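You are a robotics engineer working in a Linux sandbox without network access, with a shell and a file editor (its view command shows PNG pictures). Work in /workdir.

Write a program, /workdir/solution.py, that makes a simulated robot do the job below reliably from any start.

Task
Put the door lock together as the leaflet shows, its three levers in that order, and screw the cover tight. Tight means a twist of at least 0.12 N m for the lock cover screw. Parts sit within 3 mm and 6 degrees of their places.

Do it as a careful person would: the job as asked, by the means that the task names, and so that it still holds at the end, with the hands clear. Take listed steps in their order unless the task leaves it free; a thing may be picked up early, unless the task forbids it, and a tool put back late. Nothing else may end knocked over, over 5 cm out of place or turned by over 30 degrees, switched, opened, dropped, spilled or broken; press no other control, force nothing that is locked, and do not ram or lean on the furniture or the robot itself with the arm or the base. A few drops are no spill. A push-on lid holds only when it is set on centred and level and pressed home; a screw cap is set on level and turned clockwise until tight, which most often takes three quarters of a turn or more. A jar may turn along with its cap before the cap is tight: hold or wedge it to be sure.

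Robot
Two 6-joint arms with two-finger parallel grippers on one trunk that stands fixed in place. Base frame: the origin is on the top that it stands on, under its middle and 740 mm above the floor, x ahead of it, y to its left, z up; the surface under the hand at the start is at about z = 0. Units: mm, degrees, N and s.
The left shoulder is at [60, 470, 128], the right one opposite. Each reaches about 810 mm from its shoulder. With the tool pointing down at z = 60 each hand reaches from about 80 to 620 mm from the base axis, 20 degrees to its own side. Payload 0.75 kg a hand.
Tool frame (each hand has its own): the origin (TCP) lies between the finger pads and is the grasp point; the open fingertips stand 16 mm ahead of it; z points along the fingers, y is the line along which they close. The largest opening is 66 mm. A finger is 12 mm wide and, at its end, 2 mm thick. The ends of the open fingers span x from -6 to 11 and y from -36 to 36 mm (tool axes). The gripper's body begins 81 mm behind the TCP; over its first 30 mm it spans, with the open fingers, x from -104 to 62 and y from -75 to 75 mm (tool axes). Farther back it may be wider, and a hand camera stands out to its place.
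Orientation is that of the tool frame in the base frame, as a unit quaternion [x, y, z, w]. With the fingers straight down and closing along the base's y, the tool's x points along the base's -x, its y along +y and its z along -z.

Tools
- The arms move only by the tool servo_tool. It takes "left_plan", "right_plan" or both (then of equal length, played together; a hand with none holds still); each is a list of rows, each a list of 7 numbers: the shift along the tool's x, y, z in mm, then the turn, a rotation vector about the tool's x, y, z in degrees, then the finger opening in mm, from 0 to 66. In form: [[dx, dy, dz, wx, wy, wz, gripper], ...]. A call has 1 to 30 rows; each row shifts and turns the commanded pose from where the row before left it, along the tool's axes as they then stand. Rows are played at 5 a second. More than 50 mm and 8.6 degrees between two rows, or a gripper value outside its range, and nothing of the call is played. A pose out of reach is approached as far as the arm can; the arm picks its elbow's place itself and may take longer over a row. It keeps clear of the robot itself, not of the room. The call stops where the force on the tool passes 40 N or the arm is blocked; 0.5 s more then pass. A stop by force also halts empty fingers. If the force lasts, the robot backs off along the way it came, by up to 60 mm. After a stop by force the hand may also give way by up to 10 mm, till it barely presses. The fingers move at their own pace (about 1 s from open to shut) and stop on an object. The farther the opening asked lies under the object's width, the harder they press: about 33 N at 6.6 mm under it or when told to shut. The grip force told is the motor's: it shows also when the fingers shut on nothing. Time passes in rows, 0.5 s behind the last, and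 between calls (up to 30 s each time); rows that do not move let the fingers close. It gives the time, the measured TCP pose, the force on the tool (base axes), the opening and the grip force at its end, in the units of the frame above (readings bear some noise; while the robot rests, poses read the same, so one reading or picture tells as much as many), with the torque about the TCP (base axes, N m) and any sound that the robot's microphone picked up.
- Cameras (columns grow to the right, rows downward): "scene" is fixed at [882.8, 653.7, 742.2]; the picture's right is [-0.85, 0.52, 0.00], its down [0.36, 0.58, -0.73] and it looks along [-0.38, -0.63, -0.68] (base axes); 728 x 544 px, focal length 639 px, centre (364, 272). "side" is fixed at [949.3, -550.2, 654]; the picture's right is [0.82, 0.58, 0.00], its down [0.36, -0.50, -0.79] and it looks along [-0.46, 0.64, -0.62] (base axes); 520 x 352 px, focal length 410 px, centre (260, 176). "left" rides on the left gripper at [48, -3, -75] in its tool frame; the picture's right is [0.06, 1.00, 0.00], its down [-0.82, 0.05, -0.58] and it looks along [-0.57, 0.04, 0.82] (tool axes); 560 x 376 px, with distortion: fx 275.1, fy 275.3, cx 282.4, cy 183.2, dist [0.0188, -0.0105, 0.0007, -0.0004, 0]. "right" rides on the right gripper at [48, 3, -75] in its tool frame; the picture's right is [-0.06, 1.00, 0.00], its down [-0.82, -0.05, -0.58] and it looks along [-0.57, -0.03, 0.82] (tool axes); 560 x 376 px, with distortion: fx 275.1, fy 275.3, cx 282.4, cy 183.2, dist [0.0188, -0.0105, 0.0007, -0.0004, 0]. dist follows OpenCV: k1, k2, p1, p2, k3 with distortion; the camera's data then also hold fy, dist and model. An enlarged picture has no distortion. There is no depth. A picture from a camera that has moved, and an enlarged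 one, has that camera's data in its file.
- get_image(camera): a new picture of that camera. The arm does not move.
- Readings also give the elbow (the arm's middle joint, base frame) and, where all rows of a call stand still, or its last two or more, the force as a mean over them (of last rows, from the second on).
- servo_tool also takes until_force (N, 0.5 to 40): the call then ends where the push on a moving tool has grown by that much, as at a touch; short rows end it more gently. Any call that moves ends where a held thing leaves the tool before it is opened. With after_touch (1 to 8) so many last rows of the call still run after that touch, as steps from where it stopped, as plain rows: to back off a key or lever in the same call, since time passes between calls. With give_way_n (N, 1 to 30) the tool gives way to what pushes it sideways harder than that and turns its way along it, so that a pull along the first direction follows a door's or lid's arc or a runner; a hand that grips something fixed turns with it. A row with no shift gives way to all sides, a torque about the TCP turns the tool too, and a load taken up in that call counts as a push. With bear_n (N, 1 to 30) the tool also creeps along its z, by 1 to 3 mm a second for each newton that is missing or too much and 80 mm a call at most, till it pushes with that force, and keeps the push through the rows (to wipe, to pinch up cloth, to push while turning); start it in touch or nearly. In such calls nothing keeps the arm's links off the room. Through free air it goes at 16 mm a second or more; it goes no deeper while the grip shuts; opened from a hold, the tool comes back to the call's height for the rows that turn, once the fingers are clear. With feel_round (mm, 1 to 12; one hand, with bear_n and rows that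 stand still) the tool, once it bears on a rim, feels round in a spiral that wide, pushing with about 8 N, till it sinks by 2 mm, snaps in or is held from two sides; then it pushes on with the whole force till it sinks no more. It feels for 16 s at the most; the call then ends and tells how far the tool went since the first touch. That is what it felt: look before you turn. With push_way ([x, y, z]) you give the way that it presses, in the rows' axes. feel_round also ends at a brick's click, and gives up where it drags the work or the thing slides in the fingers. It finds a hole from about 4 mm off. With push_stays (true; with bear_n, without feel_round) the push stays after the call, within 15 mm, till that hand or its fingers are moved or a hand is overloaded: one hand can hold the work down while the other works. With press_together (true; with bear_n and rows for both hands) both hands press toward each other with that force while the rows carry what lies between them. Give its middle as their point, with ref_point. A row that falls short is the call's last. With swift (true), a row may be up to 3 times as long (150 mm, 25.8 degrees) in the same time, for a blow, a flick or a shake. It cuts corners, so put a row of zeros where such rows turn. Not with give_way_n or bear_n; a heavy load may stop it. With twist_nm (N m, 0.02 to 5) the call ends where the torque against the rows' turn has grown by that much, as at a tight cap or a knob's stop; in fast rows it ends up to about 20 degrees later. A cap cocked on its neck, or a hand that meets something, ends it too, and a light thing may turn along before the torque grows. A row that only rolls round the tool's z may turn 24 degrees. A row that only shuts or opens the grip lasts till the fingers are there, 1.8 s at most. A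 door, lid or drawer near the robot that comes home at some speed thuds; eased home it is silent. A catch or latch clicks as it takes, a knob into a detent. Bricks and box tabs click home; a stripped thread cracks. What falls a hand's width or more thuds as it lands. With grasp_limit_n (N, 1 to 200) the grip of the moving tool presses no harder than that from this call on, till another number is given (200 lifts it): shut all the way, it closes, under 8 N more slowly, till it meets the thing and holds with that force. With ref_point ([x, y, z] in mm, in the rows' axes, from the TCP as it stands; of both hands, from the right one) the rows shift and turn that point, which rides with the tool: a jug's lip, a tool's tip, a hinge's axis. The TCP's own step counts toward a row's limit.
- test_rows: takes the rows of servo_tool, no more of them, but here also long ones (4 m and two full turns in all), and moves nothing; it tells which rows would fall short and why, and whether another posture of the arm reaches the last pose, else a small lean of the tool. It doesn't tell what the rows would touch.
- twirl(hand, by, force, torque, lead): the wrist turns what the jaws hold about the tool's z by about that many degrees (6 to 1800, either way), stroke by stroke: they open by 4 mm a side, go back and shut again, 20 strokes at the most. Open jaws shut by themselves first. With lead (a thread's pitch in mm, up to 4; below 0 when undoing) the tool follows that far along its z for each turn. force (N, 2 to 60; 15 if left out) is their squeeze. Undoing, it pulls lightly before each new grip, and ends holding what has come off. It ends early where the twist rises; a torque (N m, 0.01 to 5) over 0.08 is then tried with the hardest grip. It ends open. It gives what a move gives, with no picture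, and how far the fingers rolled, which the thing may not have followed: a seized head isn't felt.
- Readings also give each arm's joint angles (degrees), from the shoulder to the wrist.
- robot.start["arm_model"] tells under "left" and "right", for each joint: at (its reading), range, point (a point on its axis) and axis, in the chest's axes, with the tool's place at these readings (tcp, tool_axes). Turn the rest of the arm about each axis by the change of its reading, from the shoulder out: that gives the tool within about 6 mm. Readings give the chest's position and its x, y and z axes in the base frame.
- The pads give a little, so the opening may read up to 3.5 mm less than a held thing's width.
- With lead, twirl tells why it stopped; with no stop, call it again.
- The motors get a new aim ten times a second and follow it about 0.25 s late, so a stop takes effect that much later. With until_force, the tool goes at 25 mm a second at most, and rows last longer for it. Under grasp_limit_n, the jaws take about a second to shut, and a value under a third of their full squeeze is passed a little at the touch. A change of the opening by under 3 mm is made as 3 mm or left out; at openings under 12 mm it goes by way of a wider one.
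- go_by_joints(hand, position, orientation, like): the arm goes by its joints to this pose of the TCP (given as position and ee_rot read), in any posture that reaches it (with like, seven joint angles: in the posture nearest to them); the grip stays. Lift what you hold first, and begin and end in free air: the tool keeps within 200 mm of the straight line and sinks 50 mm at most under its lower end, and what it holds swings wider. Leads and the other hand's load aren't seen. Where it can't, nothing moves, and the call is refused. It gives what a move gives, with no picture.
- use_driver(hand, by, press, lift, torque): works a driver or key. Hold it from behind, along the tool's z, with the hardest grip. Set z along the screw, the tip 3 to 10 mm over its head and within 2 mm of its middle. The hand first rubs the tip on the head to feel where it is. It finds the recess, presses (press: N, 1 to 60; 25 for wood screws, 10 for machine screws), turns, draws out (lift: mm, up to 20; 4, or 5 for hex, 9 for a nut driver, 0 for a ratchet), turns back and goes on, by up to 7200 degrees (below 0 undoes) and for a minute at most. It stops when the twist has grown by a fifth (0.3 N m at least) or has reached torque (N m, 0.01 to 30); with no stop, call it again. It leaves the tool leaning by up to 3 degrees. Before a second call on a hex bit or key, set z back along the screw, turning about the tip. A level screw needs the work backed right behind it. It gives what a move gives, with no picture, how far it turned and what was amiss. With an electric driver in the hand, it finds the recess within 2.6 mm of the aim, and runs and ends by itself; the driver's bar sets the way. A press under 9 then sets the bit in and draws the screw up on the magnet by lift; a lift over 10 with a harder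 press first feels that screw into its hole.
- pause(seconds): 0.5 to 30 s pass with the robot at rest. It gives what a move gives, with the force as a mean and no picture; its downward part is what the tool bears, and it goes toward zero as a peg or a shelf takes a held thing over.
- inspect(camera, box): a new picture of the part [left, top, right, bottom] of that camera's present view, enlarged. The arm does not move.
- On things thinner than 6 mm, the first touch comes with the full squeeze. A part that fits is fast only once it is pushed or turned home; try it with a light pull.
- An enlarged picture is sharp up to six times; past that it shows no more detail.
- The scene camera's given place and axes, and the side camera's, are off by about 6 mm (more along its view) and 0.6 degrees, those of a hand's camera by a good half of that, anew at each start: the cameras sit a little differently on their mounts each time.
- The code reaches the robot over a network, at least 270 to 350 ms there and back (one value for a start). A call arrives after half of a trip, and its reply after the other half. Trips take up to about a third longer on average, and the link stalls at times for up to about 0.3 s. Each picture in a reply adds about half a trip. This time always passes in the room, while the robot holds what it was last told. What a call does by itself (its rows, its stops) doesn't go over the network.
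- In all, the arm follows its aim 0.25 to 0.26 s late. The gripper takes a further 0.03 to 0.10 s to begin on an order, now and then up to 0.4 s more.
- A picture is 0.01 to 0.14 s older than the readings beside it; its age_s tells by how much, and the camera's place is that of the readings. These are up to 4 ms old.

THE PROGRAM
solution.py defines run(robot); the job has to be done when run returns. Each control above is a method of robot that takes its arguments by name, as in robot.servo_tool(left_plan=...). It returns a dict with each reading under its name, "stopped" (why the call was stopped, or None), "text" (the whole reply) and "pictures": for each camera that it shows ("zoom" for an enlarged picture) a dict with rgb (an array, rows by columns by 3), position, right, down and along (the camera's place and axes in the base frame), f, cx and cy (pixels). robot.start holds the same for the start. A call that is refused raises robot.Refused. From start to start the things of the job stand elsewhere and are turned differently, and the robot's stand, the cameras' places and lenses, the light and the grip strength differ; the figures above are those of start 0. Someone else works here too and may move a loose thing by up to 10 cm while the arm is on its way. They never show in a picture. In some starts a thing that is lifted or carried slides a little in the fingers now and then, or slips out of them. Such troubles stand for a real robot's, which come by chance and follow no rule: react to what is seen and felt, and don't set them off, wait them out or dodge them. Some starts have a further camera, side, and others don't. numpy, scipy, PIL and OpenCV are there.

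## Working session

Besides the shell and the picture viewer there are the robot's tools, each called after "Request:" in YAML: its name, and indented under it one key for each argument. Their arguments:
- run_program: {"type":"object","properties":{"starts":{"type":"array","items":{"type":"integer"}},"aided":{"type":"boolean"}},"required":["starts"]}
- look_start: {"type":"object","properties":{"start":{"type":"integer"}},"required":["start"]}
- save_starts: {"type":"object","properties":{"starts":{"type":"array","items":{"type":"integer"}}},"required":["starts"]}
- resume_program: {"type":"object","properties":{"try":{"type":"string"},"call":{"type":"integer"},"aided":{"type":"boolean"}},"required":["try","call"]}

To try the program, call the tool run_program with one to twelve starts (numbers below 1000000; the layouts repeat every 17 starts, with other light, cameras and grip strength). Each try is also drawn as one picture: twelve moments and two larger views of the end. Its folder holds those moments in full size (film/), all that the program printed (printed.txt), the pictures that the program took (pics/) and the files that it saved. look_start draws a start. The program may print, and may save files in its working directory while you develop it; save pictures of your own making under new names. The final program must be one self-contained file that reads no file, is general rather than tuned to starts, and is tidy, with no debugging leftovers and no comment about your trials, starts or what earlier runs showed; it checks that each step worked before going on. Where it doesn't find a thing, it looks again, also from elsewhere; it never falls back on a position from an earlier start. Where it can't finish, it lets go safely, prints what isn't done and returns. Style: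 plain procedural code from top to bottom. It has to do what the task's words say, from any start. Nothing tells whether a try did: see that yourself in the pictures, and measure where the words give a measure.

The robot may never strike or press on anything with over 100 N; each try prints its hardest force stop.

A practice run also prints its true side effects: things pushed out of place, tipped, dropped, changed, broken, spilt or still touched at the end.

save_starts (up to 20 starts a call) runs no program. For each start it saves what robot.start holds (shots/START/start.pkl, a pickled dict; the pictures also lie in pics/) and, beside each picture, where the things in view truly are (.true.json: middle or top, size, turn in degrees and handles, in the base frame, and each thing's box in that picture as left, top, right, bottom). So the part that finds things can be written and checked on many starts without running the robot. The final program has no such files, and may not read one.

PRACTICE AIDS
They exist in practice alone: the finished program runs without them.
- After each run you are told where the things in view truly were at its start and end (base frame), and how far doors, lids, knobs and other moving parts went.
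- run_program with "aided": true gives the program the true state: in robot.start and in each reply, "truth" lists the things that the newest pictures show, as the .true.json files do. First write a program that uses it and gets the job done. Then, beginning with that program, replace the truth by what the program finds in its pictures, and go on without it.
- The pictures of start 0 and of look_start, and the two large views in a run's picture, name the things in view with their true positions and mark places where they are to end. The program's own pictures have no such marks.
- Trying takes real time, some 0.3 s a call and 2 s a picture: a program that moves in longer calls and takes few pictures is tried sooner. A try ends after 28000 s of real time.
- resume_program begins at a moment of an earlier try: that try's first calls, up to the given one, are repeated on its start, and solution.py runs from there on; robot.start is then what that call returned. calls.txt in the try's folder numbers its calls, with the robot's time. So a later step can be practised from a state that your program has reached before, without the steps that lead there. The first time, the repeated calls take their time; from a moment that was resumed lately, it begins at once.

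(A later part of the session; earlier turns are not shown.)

```bash
cd /workdir && cat src/10_geometry.py src/20_solids.py src/30_models.py
```

```text
import functools
import itertools

import cv2
import numpy as np
from numpy.linalg import inv, norm
from scipy import ndimage
from scipy.spatial import ConvexHull, distance
from scipy.spatial.transform import Rotation

# ---------------------------------------------------------------- frames (mm, degrees)


def frame(R=None, p=(0, 0, 0)):
    T = np.eye(4)
    T[:3, 3] = p
    if R is not None:
        T[:3, :3] = R
    return T


def turn(vector):
    return frame(cv2.Rodrigues(np.radians(np.asarray(vector, float)))[0])


def turn_of(T):
    return Rotation.from_matrix(T[:3, :3]).as_rotvec(degrees=True)


def shift(x, y, z):
    return frame(None, (x, y, z))


def rx(a):
    return turn((a, 0, 0))


def ry(a):
    return turn((0, a, 0))


def rz(a):
    return turn((0, 0, a))


def apply(T, points):
    return np.asarray(points, float) @ T[:3, :3].T + T[:3, 3]


def unit(v):
    v = np.asarray(v, float)
    return v / np.maximum(norm(v, axis=-1, keepdims=True), 1e-12)


def wrap(a):
    return (a + 180) % 360 - 180


def heading(v):
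    return np.degrees(np.arctan2(v[1], v[0]))


def angle(a, b):
    return np.degrees(np.arccos(np.clip(unit(a) @ unit(b), -1, 1)))


def nudged(T, step):
    """T shifted by step[:3] and turned about its own origin by step[3:], both in the outer axes."""
    return frame(turn(step[3:])[:3, :3] @ T[:3, :3], T[:3, 3] + step[:3])


def gap(A, B):
    """The step that nudges A into B."""
    return np.r_[B[:3, 3] - A[:3, 3], turn_of(B[:3, :3] @ A[:3, :3].T)]


def near(A, B, mm, degrees):
    step = gap(A, B)
    return norm(step[:3]) <= mm and norm(step[3:]) <= degrees


def swing(a, b):
    """The least turn that takes direction a into direction b."""
    axis = np.cross(unit(a), unit(b))
    if norm(axis) < 1e-9:
        axis = np.cross(unit(a), (0.6, 0.8, 0.01))
    return turn(unit(axis) * angle(a, b))


def level(T):
    return rz(heading(T[:3, 0])) + shift(*T[:3, 3]) - np.eye(4)


DOWN = ry(180)
UP = np.array([0.0, 0.0, 1.0])

# ---------------------------------------------------------------- shapes as convex solids and their edges


def prism(outline, z0, z1):
    return np.array([(x, y, z) for z in (z0, z1) for x, y in outline], float)


def box(x0, x1, y0, y1, z0, z1):
    return prism([(x0, y0), (x1, y0), (x1, y1), (x0, y1)], z0, z1)


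def circle(x, y, r, n=24):
    return [(x + r * np.cos(a), y + r * np.sin(a)) for a in np.arange(n) * 2 * np.pi / n]


def lathe(x, y, *rings, n=24):
    """A convex round body from (radius, height) pairs."""
    return np.array([(*p, z) for r, z in rings for p in circle(x, y, r, n)])


def rod(x, y, r, z0, z1):
    return lathe(x, y, (r, z0), (r, z1))


def rim(outline, z, facing=1):
    """The outline of a hole or mark on a level face."""
    return np.array([(x, y, z) for x, y in outline], float), UP * facing


def planes_of(points):
    equations = ConvexHull(points).equations
    return equations[np.unique(equations.round(4), axis=0, return_index=True)[1]]


def depth_in(solids, points):
    """How deep each point lies in the union of the solids; below zero outside."""
    return np.max([-(points @ s[:, :3].T + s[:, 3]).max(-1) for s in solids], axis=0)


def shape(bodies, rims=(), spacing=1.5):
    """Solids, and samples along every edge that can show in a picture."""
    corners = np.vstack(list(bodies) + [points for points, _ in rims])
    lines, base = [], 0
    for body in bodies:
        hull = ConvexHull(body)
        for i, neighbours in enumerate(hull.neighbors):
            for k, j in enumerate(neighbours):
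                a, b = hull.equations[i, :3], hull.equations[j, :3]
                if i < j and a @ b < 0.9998:
                    lines.append((*(np.delete(hull.simplices[i], k) + base), a, b, True))
        base += len(body)
    for points, facing in rims:
        lines += [(base + i, base + (i + 1) % len(points), facing, facing, False) for i in range(len(points))]
        base += len(points)
    samples = []
    for i, j, a, b, solid in lines:
        n = max(1, round(norm(corners[j] - corners[i]) / spacing))
        samples += [(i, j, (k + 0.5) / n, a, b, solid) for k in range(n)]
    i, j, part, a, b, solid = (np.array(column) for column in zip(*samples))
    along = corners[j] - corners[i]
    points = corners[i] + along * part[:, None]
    weight = norm(along, axis=1) / np.maximum(1, np.round(norm(along, axis=1) / spacing))
    solids = [planes_of(body) for body in bodies]
    around = np.radians(np.arange(16) * 22.5 + 11)[:, None, None]
    probes = points + 0.1 * (np.cos(around) * a + np.sin(around) * np.cross(unit(along), a))
    filled = (depth_in(solids, probes) > 0).sum(0)
    smooth = solid & ((a * b).sum(1) > 0.85)
    keep = ~solid | (smooth & (filled <= 8)) | (~smooth & (filled != 8) & (filled < 15))
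    edges = dict(points=points, along=unit(along), a=a, b=b, smooth=smooth, weight=weight, i=i, j=j, part=part)
    balls = [(body.mean(0), norm(body - body.mean(0), axis=1).max()) for body in bodies]
    return dict({key: value[keep] for key, value in edges.items()}, solids=solids, balls=balls, corners=corners,
                bodies=bodies, boxes=[(body.min(0), body.max(0)) for body in bodies], skin=np.vstack([points[keep], corners]))


def apart(one, one_pose, two, two_pose, far=30.0):
    """The gap between two placed models, below zero where they overlap, and no more than far."""
    relative = inv(one_pose) @ two_pose
    for model, other, T in ((one, two, relative), (two, one, inv(relative))):
        points = apply(T, other["skin"])
        low, high = model["corners"].min(0), model["corners"].max(0)
        points = points[((points > low - max(far, 0)) & (points < high + max(far, 0))).all(1)]
        for planes, (low, high) in zip(model["solids"], model["boxes"]) if len(points) else ():
            close = points[((points > low - max(far, 0)) & (points < high + max(far, 0))).all(1)]
            if len(close):
                far = min(far, (close @ planes[:, :3].T + planes[:, 3]).max(1).min())
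    return far


def hidden(model, points, eye, grown=-0.06):
    """Which points the model hides from the eye; all in the model's frame."""
    rays = eye - points
    lengths = np.maximum((rays * rays).sum(1), 1e-9)
    out = np.zeros(len(points), bool)
    for planes, (middle, radius) in zip(model["solids"], model["balls"]):
        t = np.clip(((middle - points) * rays).sum(1) / lengths, 0, 1)
        close = np.flatnonzero(~out & (norm(points + t[:, None] * rays - middle, axis=1) < radius + max(grown, 0)))
        if len(close):
            rate = rays[close] @ planes[:, :3].T
            rate[np.abs(rate) < 1e-9] = 1e-9
            t = (grown - points[close] @ planes[:, :3].T - planes[:, 3]) / rate
            out[close] = np.where(rate < 0, t, 0).max(1).clip(0) < np.where(rate > 0, t, 1).min(1).clip(None, 1)
    return out

# ---------------------------------------------------------------- the things of the job

FLOOR, WALL, PITCH = 28.0, 43.6, 3.44
SCREW_HOLES = [(-32, 2), (54, -12)]
PINS = [(-52, 2), (20, -26)]


def mirrored(half):
    return half + [(x, -y) for x, y in half[::-1]]


def oblong(x0, x1, y0, y1):
    return [(x0, y0), (x1, y0), (x1, y1), (x0, y1)]


def case_shape():
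    bodies = [box(-95, 95, -70, 70, 3.9, 23.5), box(-73, 73, -47, 47, 23.5, FLOOR), rod(2, 2, 10.5, FLOOR, 32.6),
              lathe(5.5, 15.5, (1.55, FLOOR), (1.55, 36.3), (0.95, 37.8)), box(52.1, 56.1, 20, 34, FLOOR, 40.3)]
    bodies += [box(*plan, FLOOR, WALL) for plan in ((-73, 73, -47, -44), (-73, 73, 44, 47), (70, 73, -47, 47),
                                                    (-73, -70, 35.9, 47), (-73, -70, -14.2, 18.2), (-73, -70, -47, -37.9))]
    bodies += [box(8, 15.2, y, y + 3, FLOOR, 32.5) for y in (19.5, 31.5)]
    bodies += [box(30, 46, y, y + 2, FLOOR, 33.5) for y in (19.3, 32.9)]
    bodies += [rod(x, y, 5.7, FLOOR, 43.8) for x, y in SCREW_HOLES]
    bodies += [lathe(x, y, (2.45, FLOOR), (2.45, 47.6), (1.3, 50)) for x, y in PINS]
    return shape(bodies, [rim(circle(x, y, 2.1), 43.8) for x, y in SCREW_HOLES] + [rim(circle(2, 2, 7.3), 32.6)])


def latch_shape():
    head = np.array([(x, y, z) for y in (-8, 8) for x, z in ((-54, 0), (-26, 0), (-26, 12.2), (-42.8, 12.2), (-54, 2.1))])
    return shape([head, box(-27, 49, -4.05, 4.05, 0, 9.3), box(48, 54, -18, 5, 0, 9)], spacing=1)


def bolt_shape():
    return shape([box(-58, -30.5, -10.9, 10.9, 0, 12.5), box(-31.5, 58, -11.05, 11.05, 0, 3),
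                  lathe(4.1, 0, (1.8, 1), (1.8, 12.8), (0.95, 15))], [rim(oblong(30, 49, -2.9, 2.9), 3)], spacing=1)


def lever_shape(gate):
    nose = [(25 + 8.1 * np.cos(a), 8.1 * np.sin(a)) for a in np.radians([90, 60, 30, 1])]
    outline = mirrored([(-33, 6.4), (-31.9, 9), (-29.3, 10.1), (5.1, 10.1)] + nose)
    sides = [[(-20.15, 4.35 * s), (-13.85, 4.35 * s), (-13.85, gate + 2 * s), (-4.15, gate + 2 * s), (-4.15, 4.35 * s),
              (2.15, 4.35 * s)][::s] for s in (1, -1)]
    marks = [rim(mark, z, facing) for mark in (sides[0] + sides[1], circle(25, 0, 2.85)) for z, facing in ((3, 1), (0, -1))]
    return shape([prism(outline, 0, 3)], marks, spacing=1)


def follower_shape():
    arms = mirrored([(16, 1.5), (15.2, 2.1), (6, 4.2), (-6, 4.2), (-15.2, 2.1), (-16, 1.5)])
    square = oblong(-3.85, 3.85, -3.85, 3.85)
    return shape([rod(0, 0, 8.05, 5.1, 15.2), rod(0, 0, 7.05, 0, 6), prism(arms, 5.4, 10.25)],
                 [rim(square, 15.2), rim(square, 0, -1)], spacing=0.7)


def spring_shape(turns=8, radius=4.25, wire=0.65):
    """A cylinder as an obstacle, and the outline of the coiled wire as edges."""
    model = shape([apply(ry(90), rod(0, 0, 5, -14, 14))])
    part = np.linspace(-0.5, 0.5, int(turns * 24))
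    phase = 2 * np.pi * turns * part
    out = np.column_stack([0 * phase, np.cos(phase), np.sin(phase)])
    line = out * radius + np.outer(part, (turns * PITCH, 0, 0))
    along = unit(np.gradient(line, axis=0))
    around = [np.concatenate([np.cos(a) * out + np.sin(a) * np.cross(along, out) for a in np.radians(np.arange(12) * 30 + k)])
              for k in (0, -15, 15)]
    count = len(around[0])
    return dict(model, points=np.tile(line, (12, 1)) + wire * around[0], along=np.tile(along, (12, 1)), a=around[1],
                b=around[2], smooth=np.ones(count, bool), weight=np.full(count, 1.1), balls=[], run=np.tile(line[:, 0], 12),
                clarity=0.72)


def cover_shape():
    outline = [(x * a, y * b) for x, y in ((73, 44.1), (72.1, 46.2), (70.1, 47.1)) for a in (1, -1) for b in (1, -1)]
    holes = [rim(circle(x, y, 2.83), 2.4) for x, y in SCREW_HOLES + PINS]
    model = shape([prism(outline, 0, 2.4), rod(2, 2, 11.1, 1, 14)], holes + [rim(circle(2, 2, 5.95), 14)])
    return dict(model, weight=model["weight"] * np.where(model["i"] < len(np.vstack(model["bodies"])), 1, 2.5))


def screw_shape():
    return shape([lathe(0, 0, (4.5, 9.9), (4.5, 13), (3.5, 14)), lathe(0, 0, (1.5, 0), (2.4, 1.15), (2.4, 10.4))],
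                 spacing=0.5)


def oval(r):
    around = np.array(circle(0, 0, 1, 28))
    return np.sign(around) * np.abs(around) ** 0.75 * (r, 0.935 * r)


def driver_shape():
    grip = [(13.3, 54.7), (16.6, 64.6), (17.2, 76), (17.2, 88), (15.7, 91), (12, 93.3), (6, 94.6), (1, 95)]
    bodies = [np.array([(x, y, z) for r, z in rings for x, y in oval(r)])
              for rings in (grip, [(12.8, 43.7), (14.1, 45.2), (13.3, 54.7)])]
    return shape(bodies + [lathe(0, 0, (0.6, 0), (3, 5), (3, 45))], [rim(oval(17.3), 87.5)], spacing=1)


def board_shape(bodies, rims):
    """Both boards have one outline, so what stands on them counts for more."""
    model = shape([box(-105, 105, -135, 135, 0, 9)] + bodies, rims, spacing=2)
    return dict(model, weight=model["weight"] * np.where(model["i"] < 8, 0.6, 1.6))


def parts_board_shape():
    bodies = [rod(55, -30, 12, 1, 13.5)] + [box(-66, -40, y - 3, y + 3, 1, 17) for y in (-15, -60, -105)]
    bodies += [box(x - 4, x + 4, 33.3, 46.7, 1, 17) for x in (-45, 45)]
    bodies += [box(45, 65, y, y + 7, 1, 11) for y in (-107, -90)]
    return board_shape(bodies, [rim(circle(55, -30, 7.5), 13.5)])


def tool_board_shape():
    bodies = [box(-85, 5, 60, 90, 1, 25), box(35, 85, 50, 100, 1, 45)]
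    bodies += [box(x - 4, x + 4, -95, -25, 1, 17) for x in (-50, 50)]
    return board_shape(bodies, [rim(circle(x, 75, 2.8), 25) for x in (-65, -15)])


def leaflet_shape():
    return shape([np.array([(x, y, z) for x in (-210, 210) for y, z in ((-96, 0), (96, 0), (38, 265))], float)], spacing=4)


@functools.cache
def fingers(width):
    """Both fingers in the frame between their tips."""
    w = width / 2
    finger = np.array([(x, w + y, 0) for x in (-5, 5) for y in (0, 1.62)]
                      + [(x, w + y, -46) for x in (-21.5, 14) for y in (4.62, 22.6)])
    model = shape([finger, finger * (1, -1, 1)], spacing=0.6)
    low = model["points"][:, 2] > -41
    model.update({key: model[key][low] for key in ("points", "along", "a", "b", "smooth", "weight")})
    return model


@functools.cache
def gripper(width):
    """The fingers, their roots and the body behind them."""
    w = width / 2
    root = np.array([(x, w + y, -46) for x in (-21.5, 14) for y in (4.62, 22.6)]
                    + [(x, w + y, -97) for x in (-42, 26) for y in (4, 42)])
    return shape(fingers(width)["bodies"] + [root, root * (1, -1, 1), box(-108, 59, -75, 75, -160, -97)], spacing=2.5)


FURNITURE = ["case", "parts board", "tool board", "leaflet"]
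LEVERS = ["brass lever", "blued lever", "copper lever"]
SCREWS = ["first screw", "second screw"]
MODELS = {"case": case_shape(), "latch": latch_shape(), "follower": follower_shape(), "spring": spring_shape(),
          "dead bolt": bolt_shape(), "cover": cover_shape(), "driver": driver_shape(), "leaflet": leaflet_shape(),
          "parts board": parts_board_shape(), "tool board": tool_board_shape(),
          **dict(zip(LEVERS, map(lever_shape, (0, 2.2, -2.2)))), **dict.fromkeys(SCREWS, screw_shape())}
LONG_COIL = spring_shape(13)

def dots(xs, ys, z):
    return np.array([(x, y, z) for x in np.atleast_1d(xs) for y in np.atleast_1d(ys)], float)


def fence(x, y, z):
    return np.vstack([dots(np.linspace(-x, x, 5), (-y, y), z), dots((-x, x), np.linspace(-y, y, 5)[1:-1], z)])


BOARD_PAINT = [("wood", np.vstack([fence(96, 126, 9), fence(50, 65, 9)])), ("grey", fence(117, 147, 0))]
PAINT = {
    "case": [("wood", fence(86, 61, 23.5)), ("grey", fence(58, 34, FLOOR))],
    "parts board": BOARD_PAINT, "tool board": BOARD_PAINT,
    "leaflet": [("grey", dots(np.linspace(-190, 190, 5), -110, 0))],
    "driver": [("brass", dots((-8, 8), (-8, 8), 93)), ("grey", dots((-4, 4), (-4, 4), 60))],
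    "cover": [("brass", dots((-4, 8), (-4, 8), 14)), ("grey", fence(64, 38, 2.4))],
    "latch": [("brass", dots(np.arange(-45, 52, 8), 0, 6)), ("not brass", dots((-15, 10, 35), (-16, 16), 5))],
    "dead bolt": [("brass", dots((-52, -37), (-6, 0, 6), 8)), ("grey", dots((-14, -4, 14, 24, 54), (-6, 6), 3))],
    "follower": [("brass", np.vstack([dots((-11, -5, 5, 11), 0, 8), dots(0, (-5, 5), 8)])), ("not brass", fence(21, 19, 8))],
    "spring": [("steel", dots((-10, -5, 0, 5, 10), 0, 0))],
    **dict.fromkeys(SCREWS, [("steel", dots(0, 0, 9))]),
    **{name: [(colour, np.vstack([dots((-28, -24, 7, 12, 17), (-4, 4), 3), dots((-15, -5), (-7, 7), 3)])),
              ("not " + colour, dots((-20, 0, 20), (-17, 17), 3))] for name, colour in zip(LEVERS, ("brass", "blue", "copper"))}}


def tilts(rolls, pitches=(0,)):
    return [ry(pitch) @ rx(roll) for roll in rolls for pitch in pitches]


# The ways a thing may lie, the likeliest first, and the turn about the upright after which it looks the same.
ATTITUDES = {
    "latch": (tilts([0]), tilts(range(0, 360, 45), (-12, 0, 12))),
    "dead bolt": (tilts([0]), tilts((0, 22, -22, 45, -45, 90, -90, 180), (-12, 0, 12))),
    "follower": (tilts([0, 180]), tilts(range(0, 360, 30), (0, 25, 50, 80))),
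    "spring": (tilts(range(0, 360, 90)), tilts(range(0, 360, 90), (20, 45, 90))),
    "cover": (tilts([0]), tilts((-9, 0, 9), (-9, 0, 9))),
    **dict.fromkeys(SCREWS, (tilts([78, 180]), tilts((0, 30, 55, 100, 125, 150)))),
    **dict.fromkeys(LEVERS, (tilts([0]), tilts(range(0, 360, 45), (-14, 0, 14)))),
    **dict.fromkeys(FURNITURE + ["driver"], (tilts([0]),))}
```

```bash
cd /workdir && cat src/40_fit.py src/45_search.py src/50_belief.py
```

```text
# ---------------------------------------------------------------- fitting shapes to pictures


def view_of(picture):
    """A picture without distortion, with its camera's pose."""
    axes = np.column_stack([picture["right"], picture["down"], picture["along"]])
    pose = frame(Rotation.from_matrix(axes).as_matrix(), picture["position"])
    rgb = picture["rgb"]
    tone = np.log(cv2.GaussianBlur(rgb.astype(np.float32), (0, 0), 0.7) + 22)
    mix = np.array([[0.33, 0.34, 0.33], [1.0, -1.0, 0.0], [0.5, 0.5, -1.0]], np.float32)
    return dict(rgb=rgb, tone=cv2.transform(tone, mix), pose=pose, told=pose, f=picture["f"],
                centre=np.array([picture["cx"], picture["cy"]]) - 0.5, size=np.array(rgb.shape[1::-1]), blinds=[])


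def project(view, points):
    local = (np.asarray(points, float) - view["pose"][:3, 3]) @ view["pose"][:3, :3]
    return view["centre"] + view["f"] * local[..., :2] / np.maximum(local[..., 2:], 1)


def rays_of(view, pixels):
    flat = (np.asarray(pixels, float) - view["centre"]) / view["f"]
    return np.concatenate([flat, np.ones_like(flat[..., :1])], -1) @ view["pose"][:3, :3].T


def on_plane(view, pixels, z):
    rays, eye = rays_of(view, pixels), view["pose"][:3, 3]
    return eye + rays * ((z - eye[2]) / np.minimum(rays[..., 2:], -1e-3))


def inside(view, pixels, margin=3):
    return ((pixels > margin) & (pixels < view["size"] - 1 - margin)).all(-1)


def sample(image, pixels):
    grid = pixels.reshape(len(pixels), -1, 2).astype(np.float32)
    out = cv2.remap(image, grid[..., 0], grid[..., 1], cv2.INTER_LINEAR, borderMode=cv2.BORDER_REPLICATE)
    return out.reshape(pixels.shape[:-1] + image.shape[2:])


def facing(model, eye):
    """The samples on a sharp edge that faces the eye, or on a round body's outline."""
    rays = eye - model["points"]
    a, b = (rays * model["a"]).sum(1) > 0, (rays * model["b"]).sum(1) > 0
    return np.flatnonzero(np.where(model["smooth"], a != b, a | b))


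def showing(model, T, view, others=()):
    """The model's edge samples that the view sees, past its fingers and the other (model, pose) pairs."""
    eye = view["pose"][:3, 3]
    local_eye = apply(inv(T), eye)
    seen = facing(model, local_eye)
    seen = seen[inside(view, project(view, apply(T, model["points"][seen])))]
    seen = seen[~hidden(model, model["points"][seen], local_eye)]
    blinds = [(other, view["pose"] @ pose, 0.5) for other, pose in view["blinds"]]
    for other, pose, grown in blinds + [(other, pose, -0.1) for other, pose in others]:
        back = inv(pose)
        seen = seen[~hidden(other, apply(back @ T, model["points"][seen]), apply(back, eye), grown)]
    return seen


def edge_geometry(model, T, view, seen):
    """Pixels and normals of the samples, and how a nudge of T moves them along their normals."""
    points = apply(T, model["points"][seen])
    pixels = project(view, points)
    run = project(view, points + 0.1 * model["along"][seen] @ T[:3, :3].T) - pixels
    normals = unit(run[:, ::-1] * (1, -1))
    R = view["pose"][:3, :3]
    depth = np.maximum((points - view["pose"][:3, 3]) @ R[:, 2], 1)
    slope = np.column_stack([normals * view["f"], -((pixels - view["centre"]) * normals).sum(1)]) / depth[:, None] @ R.T
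    jacobian = np.hstack([slope, np.radians(np.cross(points - T[:3, 3], slope))])
    return pixels, normals, jacobian, model["weight"][seen] * norm(run, axis=1) * 10


def edge_profiles(view, pixels, normals, reach):
    """Edge strength along each normal, at whole pixel steps from -reach to reach."""
    steps = np.arange(-reach - 1, reach + 2)[None, :, None]
    line = pixels[:, None] + steps * normals[:, None]
    side = (normals[:, ::-1] * (1, -1))[:, None]
    rows = [sample(view["tone"], line + k * side) for k in (-1.5, 0, 1.5)]
    mean = sum(rows) / 3
    across = norm(mean[:, 2:] - mean[:, :-2], axis=2)
    return np.maximum(across - 0.5 * norm(rows[2] - rows[0], axis=2)[:, 1:-1], 0)


def edge_offsets(view, pixels, normals, spread):
    """How far along its normal each sample's edge lies, and how clear that edge is (0 to 1)."""
    reach = int(2.2 * spread + 2)
    strength = edge_profiles(view, pixels, normals, reach)
    low, mid, high = strength[:, :-2], strength[:, 1:-1], strength[:, 2:]
    offsets = np.arange(1 - reach, reach) + 0.5 * (high - low) / np.maximum(2 * mid - low - high, 1e-6)
    clear = np.where((mid >= low) & (mid > high), mid ** 2 / (mid ** 2 + 0.09 ** 2), 0)
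    best = np.argmax(clear * np.sqrt(mid) * np.exp(-0.5 * np.minimum(offsets / spread, 9) ** 2), axis=1)
    rows = np.arange(len(pixels))
    return offsets[rows, best].clip(-reach, reach), clear[rows, best]


def evidence(model, T, view, others=(), slack=1.3):
    """The visible edge samples, the length of each in pixels, and how well the picture confirms it."""
    seen = showing(model, T, view, others)
    if len(seen) < 4:
        return seen[:0], np.zeros(0), np.zeros(0)
    pixels, normals, _, length = edge_geometry(model, T, view, seen)
    offsets, clear = edge_offsets(view, pixels, normals, slack)
    return seen, length, clear * np.exp(-0.5 * (offsets / slack) ** 2) / model.get("clarity", 1)


def support(model, T, view, others=(), slack=1.3):
    """The share of the visible edges that the picture confirms, and their length in pixels."""
    _, length, confirmed = evidence(model, T, view, others, slack)
    return float(length @ confirmed / max(length.sum(), 1e-9)), float(length.sum())


def stiffness(mm, degrees):
    return np.diag(1 / np.r_[np.ones(3) * mm, np.ones(3) * degrees] ** 2)


def fit(model, T, view, prior, spread, others=(), anchor=None):
    """Draw the model onto the view's edges. spread is the first search width in mm; prior ties T to anchor.

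    Returns the pose and the information that the picture holds about it."""
    anchor = T if anchor is None else anchor
    scale = view["f"] / norm(view["pose"][:3, 3] - T[:3, 3])
    widths = [max(spread * scale, 1.0)]
    while widths[-1] > 1.0:
        widths.append(max(widths[-1] / 1.6, 1.0))
    checked = None
    for width in widths + [1.0]:
        if checked is None or not near(T, checked, 1.0, 2.0):
            checked, visible = T, showing(model, T, view, others)
        seen = visible[::1 + int(len(visible) * width / 2500)]
        if len(seen) < 4:
            return T, np.zeros((6, 6))
        pixels, normals, jacobian, length = edge_geometry(model, T, view, seen)
        offsets, clear = edge_offsets(view, pixels, normals, width)
        jacobian, offsets, weight = jacobian / width, offsets / width, clear * np.minimum(length / 6, 1)
        step, pull = np.zeros(6), gap(T, anchor)
        for soft in (1.5, 1.0, 0.7, 0.6):
            robust = weight / (1 + ((offsets - jacobian @ step) / soft) ** 2) ** 2
            info = jacobian.T @ (jacobian * robust[:, None])
            step = np.linalg.solve(info + prior, jacobian.T @ (offsets * robust) + prior @ pull)
        T = nudged(T, step)
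    edge_error = 0.3 + 0.05 * scale
    return T, info / (1 + robust.sum() / 10) / edge_error ** 2


def fit_coil(T, view, prior, spread, others, anchor):
    """A coil fits as well when it is screwed along itself: try its phases, then find its ends."""
    model = MODELS["spring"]
    fits = [fit(model, T @ rx(roll), view, prior, spread, others, anchor @ rx(roll))[0] for roll in (0, 120, 240)]
    T = max(fits, key=lambda pose: support(model, pose, view, others)[0])
    seen, length, confirmed = evidence(LONG_COIL, T, view, others)
    gains, runs = length * (confirmed - 0.45), LONG_COIL["run"][seen]
    run = max(np.arange(-24, 25) * PITCH / 12, key=lambda x: gains[np.abs(runs - x) < 4 * PITCH].sum() - abs(x) / 10)
    T, info = fit(model, T @ shift(run, 0, 0) @ rx(360 * run / PITCH), view, prior, 0.2, others)
    along = np.r_[T[:3, 0], 0, 0, 0]
    unrolled = frame((swing(anchor[:3, 0], T[:3, 0]) @ anchor)[:3, :3], T[:3, 3])
    return *support(model, T, view, others), unrolled, np.linalg.solve(np.eye(6) + 0.3 * info @ np.outer(along, along), info)


def fit_thing(name, T, view, prior, spread, others, anchor):
    """Fit a thing from T: the support and edge length found, its pose and the information about it."""
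    if name == "spring":
        return fit_coil(T, view, prior, spread, others, anchor)
    T, info = fit(MODELS[name], T, view, prior, spread, others, anchor)
    return *support(MODELS[name], T, view, others), T, info

# ---------------------------------------------------------------- searching a level plane


def ramp(values, low, high):
    return np.clip((values - low) / (high - low), 0, 1)


def suits(colour, tone):
    """How well each cell of a tone picture goes with a colour, from 0 to 1."""
    if colour.startswith("not "):
        return 1 - suits(colour[4:], tone)
    light, red, yellow = np.moveaxis(tone, -1, 0)
    copper = ramp(red - 0.3 * yellow, 0.1, 0.2)
    if colour == "steel":
        glitter = np.sqrt(cv2.cornerMinEigenVal(np.ascontiguousarray(light), 5).clip(0))
        return glitter / (glitter + 0.05) * ramp(-np.abs(yellow), -0.3, -0.15)
    return {"brass": ramp(yellow, 0.3, 0.46) * (1 - copper), "copper": copper, "blue": ramp(-yellow, 0.12, 0.26),
            "wood": ramp(yellow, 0.07, 0.15) * ramp(-yellow, -0.48, -0.36), "grey": ramp(-np.abs(yellow), -0.15, -0.07)}[colour]


def cover_up(mask, view, model, T):
    for body in model["bodies"]:
        cv2.fillConvexPoly(mask, cv2.convexHull(project(view, apply(T, body)).clip(-9000, 9000).round().astype(np.int32)), 0)


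def open_sight(view, others=()):
    """1 where the picture is covered neither by the hands nor by these placed models."""
    mask = np.ones(view["rgb"].shape[:2], np.float32)
    for model, T in [(model, view["pose"] @ pose) for model, pose in view["blinds"]] + list(others):
        cover_up(mask, view, model, T)
    return cv2.erode(mask, np.ones((5, 5)))


def flatten(view, middle, reach, grain, others=()):
    """The picture laid onto the level plane through middle."""
    n = int(reach / grain)
    steps = np.arange(-n, n + 1) * grain
    x, y = np.meshgrid(middle[0] + steps, middle[1] + steps)
    pixels = project(view, np.stack([x, y, np.full_like(x, middle[2])], -1))
    blur = 0.4 * grain * view["f"] / norm(view["pose"][:3, 3] - middle)
    tone = sample(cv2.GaussianBlur(view["tone"], (0, 0), max(blur, 0.3)), pixels)
    valid = inside(view, pixels) & (sample(open_sight(view, others), pixels) > 0.99)
    valid = cv2.erode(valid.astype(np.uint8), np.ones((3, 3))) > 0
    return dict(view=view, middle=np.asarray(middle, float), n=n, grain=grain, tone=tone, valid=valid)


def edge_maps(flat):
    """How clear an edge each cell holds, in eight directions."""
    gx, gy = (cv2.Sobel(flat["tone"], cv2.CV_32F, k, 1 - k, scale=0.25) for k in (1, 0))
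    xx, xy, yy = ((a * b).sum(2) for a, b in ((gx, gx), (gx, gy), (gy, gy)))
    power, way = np.hypot(xx - yy, 2 * xy), np.arctan2(2 * xy, xx - yy)
    clear = power / (power + 0.13 ** 2) * flat["valid"]
    maps = np.array([cv2.GaussianBlur(cv2.dilate(clear * np.cos(way - k * np.pi / 4).clip(0) ** 2, np.ones((2, 2))),
                                      (0, 0), 0.7) for k in range(8)], np.float32)
    maps -= 0.6 * np.array([cv2.blur(m, (9, 9)) for m in maps])
    maps[:, ~flat["valid"]] = 0.08
    return maps


def cells_of(flat, points):
    eye = flat["view"]["pose"][:3, 3]
    cast = eye + (points - eye) * ((flat["middle"][2] - eye[2]) / (points[:, 2:] - eye[2]))
    return (cast[:, :2] - flat["middle"][:2]) / flat["grain"] + flat["n"]


def sweep(flat, name, poses, reach, keep=4, edges=True):
    """Slide a thing over the plane in each of the poses, scoring edges and colours; the best (score, pose) pairs."""
    model, r = MODELS[name], int(reach / flat["grain"])
    maps = list(edge_maps(flat)) if edges else []
    maps += [np.where(flat["valid"], suits(colour, flat["tone"]), 0.3 * edges) for colour, _ in PAINT[name]]
    maps = np.pad(np.array(maps, np.float32), ((0, 0), (r, r), (r, r)), constant_values=0.08)
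    eye, found = flat["view"]["pose"][:3, 3], []
    for T in poses:
        groups = [(np.full(len(points), 8 * edges + k), cells_of(flat, apply(T, points)), 0.5 / len(PAINT[name]))
                  for k, (_, points) in enumerate(PAINT[name])]
        if edges:
            local_eye = apply(inv(T), eye)
            seen = facing(model, local_eye)
            total = np.cumsum(model["weight"][seen])
            seen = seen[np.unique(np.searchsorted(total, (np.arange(220) + 0.5) / 220 * total[-1]))]
            seen = seen[~hidden(model, model["points"][seen], local_eye)]
            cells = cells_of(flat, apply(T, model["points"][seen]))
            run = cells_of(flat, apply(T, model["points"][seen] + 0.1 * model["along"][seen])) - cells
            groups.append((np.round(np.arctan2(run[:, 0], -run[:, 1]) / (np.pi / 8)).astype(int) % 8, cells + 0.5, 1))
        score = np.zeros((2 * r + 1, 2 * r + 1), np.float32)
        for layers, cells, share in groups:
            part = np.zeros_like(score)
            for k, (i, j) in zip(layers.tolist(), cells.round().astype(int).clip(0, 2 * flat["n"]).tolist()):
                part += maps[k, j:j + 2 * r + 1, i:i + 2 * r + 1]
            score += part * (share / max(len(layers), 1))
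        for _ in range(keep if not edges else 2):
            _, best, _, (i, j) = cv2.minMaxLoc(score)
            found.append((best, shift((i - r) * flat["grain"], (j - r) * flat["grain"], 0) @ T))
            cv2.circle(score, (i, j), 6, -9, -1)
    return distinct(found, keep, 5 * flat["grain"], 14 if edges else 360)


def distinct(found, keep, mm, degrees):
    out = []
    for item in sorted(found, key=lambda item: -item[0]):
        if not any(norm(item[1][:3, 3] - other[1][:3, 3]) < mm and near(item[1], other[1], mm, degrees) for other in out):
            out.append(item)
            if len(out) == keep:
                break
    return out


def painted(name, T, view):
    """How well the picture's colours go with a thing at T, from 0 to 1."""
    shares = []
    for colour, points in PAINT[name]:
        pixels = project(view, apply(T, points))
        if inside(view, pixels).any():
            shares.append(suits("grey" if colour == "steel" else colour, sample(view["tone"], pixels[inside(view, pixels)])).mean())
    return float(np.mean(shares)) if shares else 0.0
# ---------------------------------------------------------------- the arms' geometry

HANDS = ("left", "right")
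TIP = shift(3.5, 0, 16)
LIMITS = np.array([[-170, -100, 5, -170, -100, -172], [170, 66, 174, 170, 122, 172]])
UPPER, FORE, WRIST = (60, 0, 300), 300, 199.7

now = {}          # the robot, its last reading and the covariance of all that is believed
state = {}        # believed poses of things and cameras, and the arms' joint errors
slots = {}        # where each entry of state sits in the covariance
carrier = {}      # the hand or thing that a thing rides on; its pose is then in that frame
shoulder, joints, opening = {}, {}, {}
command, bias, doubt = {}, {}, {}    # per joint: its present aim, the middle of its dead band and that middle's variance


class Trouble(Exception):
    """A step did not go as it should."""


def links(hand, q):
    """Frames of the elbow, the wrist and the point between the fingertips."""
    elbow = shoulder[hand] @ rz(q[0]) @ ry(q[1]) @ shift(*UPPER) @ ry(q[2])
    wrist = elbow @ shift(0, 0, FORE) @ rz(q[3]) @ ry(q[4])
    return elbow, wrist, wrist @ shift(0, 0, WRIST) @ rz(q[5]) @ TIP


def solve(hand, T):
    """The joint angles, elbow up, that put the fingertips at T, or at each pose of a stack; nan beyond reach."""
    T = inv(shoulder[hand]) @ T @ inv(TIP)
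    x, y, z = np.moveaxis(T[..., :3, 3] - WRIST * T[..., :3, 2], -1, 0)
    upper, span, crook = norm(UPPER), np.sqrt(x * x + y * y + z * z), np.arctan2(UPPER[0], UPPER[2])
    span = np.where((span > 60) & (span < upper + FORE), span, np.nan)
    pitch = np.arctan2(np.hypot(x, y), z) - np.arccos((upper ** 2 + span ** 2 - FORE ** 2) / (2 * upper * span))
    bend, yaw = np.arccos((span ** 2 - upper ** 2 - FORE ** 2) / (2 * upper * FORE)), np.arctan2(y, x)
    c, s, u, v = np.cos(pitch + bend), np.sin(pitch + bend), np.cos(yaw), np.sin(yaw)
    M = np.moveaxis(np.array([[c * u, c * v, -s], [-v, u, 0 * u], [s * u, s * v, c]]), (0, 1), (-2, -1)) @ T[..., :3, :3]
    return np.degrees(np.stack([yaw, pitch - crook, bend + crook, np.arctan2(M[..., 1, 2], M[..., 0, 2]),
                                np.arccos(M[..., 2, 2].clip(-1, 1)), np.arctan2(M[..., 2, 1], -M[..., 2, 0])], -1))


def sag(q):
    """How far each joint's command lies from where gravity lets it rest."""
    upper, fore = np.sin(np.radians(q[1] + 11)), np.sin(np.radians(q[1] + q[2]))
    tool = np.sin(np.radians(q[1] + q[2] + q[4] * np.cos(np.radians(q[3]))))
    return np.array([0, -1.45 * upper - 0.45 * fore - 0.4 * tool, -0.55 * fore - 0.4 * tool, 0, -0.4 * tool, 0])


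def joint_errors(hand, q, s=state):
    steady, flex, passing = s[hand].reshape(3, 6)
    return steady + flex * sag(q) + passing


def tip(hand, s=state):
    return links(hand, joints[hand] + joint_errors(hand, joints[hand], s))[2]


def readings_for(hand, T):
    """What the joints have to read for the fingertips to be truly at T."""
    q = solve(hand, T)
    if np.isnan(q).any():
        raise Trouble("the %s hand cannot reach that far" % hand)
    return q - joint_errors(hand, q - joint_errors(hand, q))

# ---------------------------------------------------------------- one Kalman filter over arms, cameras and things


def place(name, s=state):
    """The pose of a hand, camera or thing in the base frame."""
    if name is None:
        return np.eye(4)
    return tip(name, s) if name in HANDS else place(carrier.get(name), s) @ s[name]


def chain(name):
    return [] if name is None else [name] + chain(carrier.get(name))


def believe(name, value, spread, on=None):
    """Start afresh on one entry; spread is a list of standard deviations or a covariance."""
    spread = np.asarray(spread, float)
    if name not in slots:
        slots[name] = len(now["cov"]) + np.arange(len(spread))
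        now["cov"] = np.pad(now["cov"], (0, len(spread)))
    now["cov"][slots[name]] = now["cov"][:, slots[name]] = 0
    state[name], carrier[name] = value, on
    loosen(name, spread)


def loosen(name, spread):
    spread = np.asarray(spread, float)
    now["cov"][np.ix_(slots[name], slots[name])] += spread if spread.ndim == 2 else np.diag(spread ** 2)


def forget(name):
    state.pop(name, None)
    carrier.pop(name, None)


def stepped(value, step):
    return nudged(value, step) if value.ndim == 2 else value + step


def slopes(function, names, s=state):
    """How the pose function(s) moves with every believed number."""
    H, base = np.zeros((6, len(now["cov"]))), function(s)
    for name in set(names):
        for column, step in zip(slots[name], 0.01 * np.eye(len(slots[name]))):
            H[:, column] = gap(base, function({**s, name: stepped(s[name], step)})) * 100
    return H


def spread_of(name, within=None):
    """The covariance of a pose relative to another frame, in the base axes."""
    outer = place(within)
    H = slopes(lambda s: outer @ inv(place(within, s)) @ place(name, s), chain(name) + chain(within))
    return H @ now["cov"] @ H.T


def hand_over(name, to):
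    """Let a thing ride on another frame from now on."""
    def relative(s):
        return inv(place(to, s)) @ place(name, s)
    H = slopes(relative, chain(name) + chain(to))
    rows = H @ now["cov"]
    now["cov"][slots[name]], now["cov"][:, slots[name]] = rows, rows.T
    now["cov"][np.ix_(slots[name], slots[name])] = rows @ H.T
    state[name], carrier[name] = relative(state), to


def learn(function, names, measured, info):
    """Take in that the pose function(state) was measured, with this information matrix."""
    cov, start = now["cov"], dict(state)
    change = np.zeros(len(cov))
    for _ in range(3):
        H = slopes(function, names)
        gain = cov @ H.T @ np.linalg.solve(np.eye(6) + info @ H @ cov @ H.T, info)
        last, change = change, gain @ (gap(function(state), measured) + H @ change)
        state.update({name: stepped(value, change[slots[name]]) for name, value in start.items()})
        if np.abs(change - last).max() < 1:
            break
    cov = cov - gain @ H @ cov
    now["cov"] = (cov + cov.T) / 2
```

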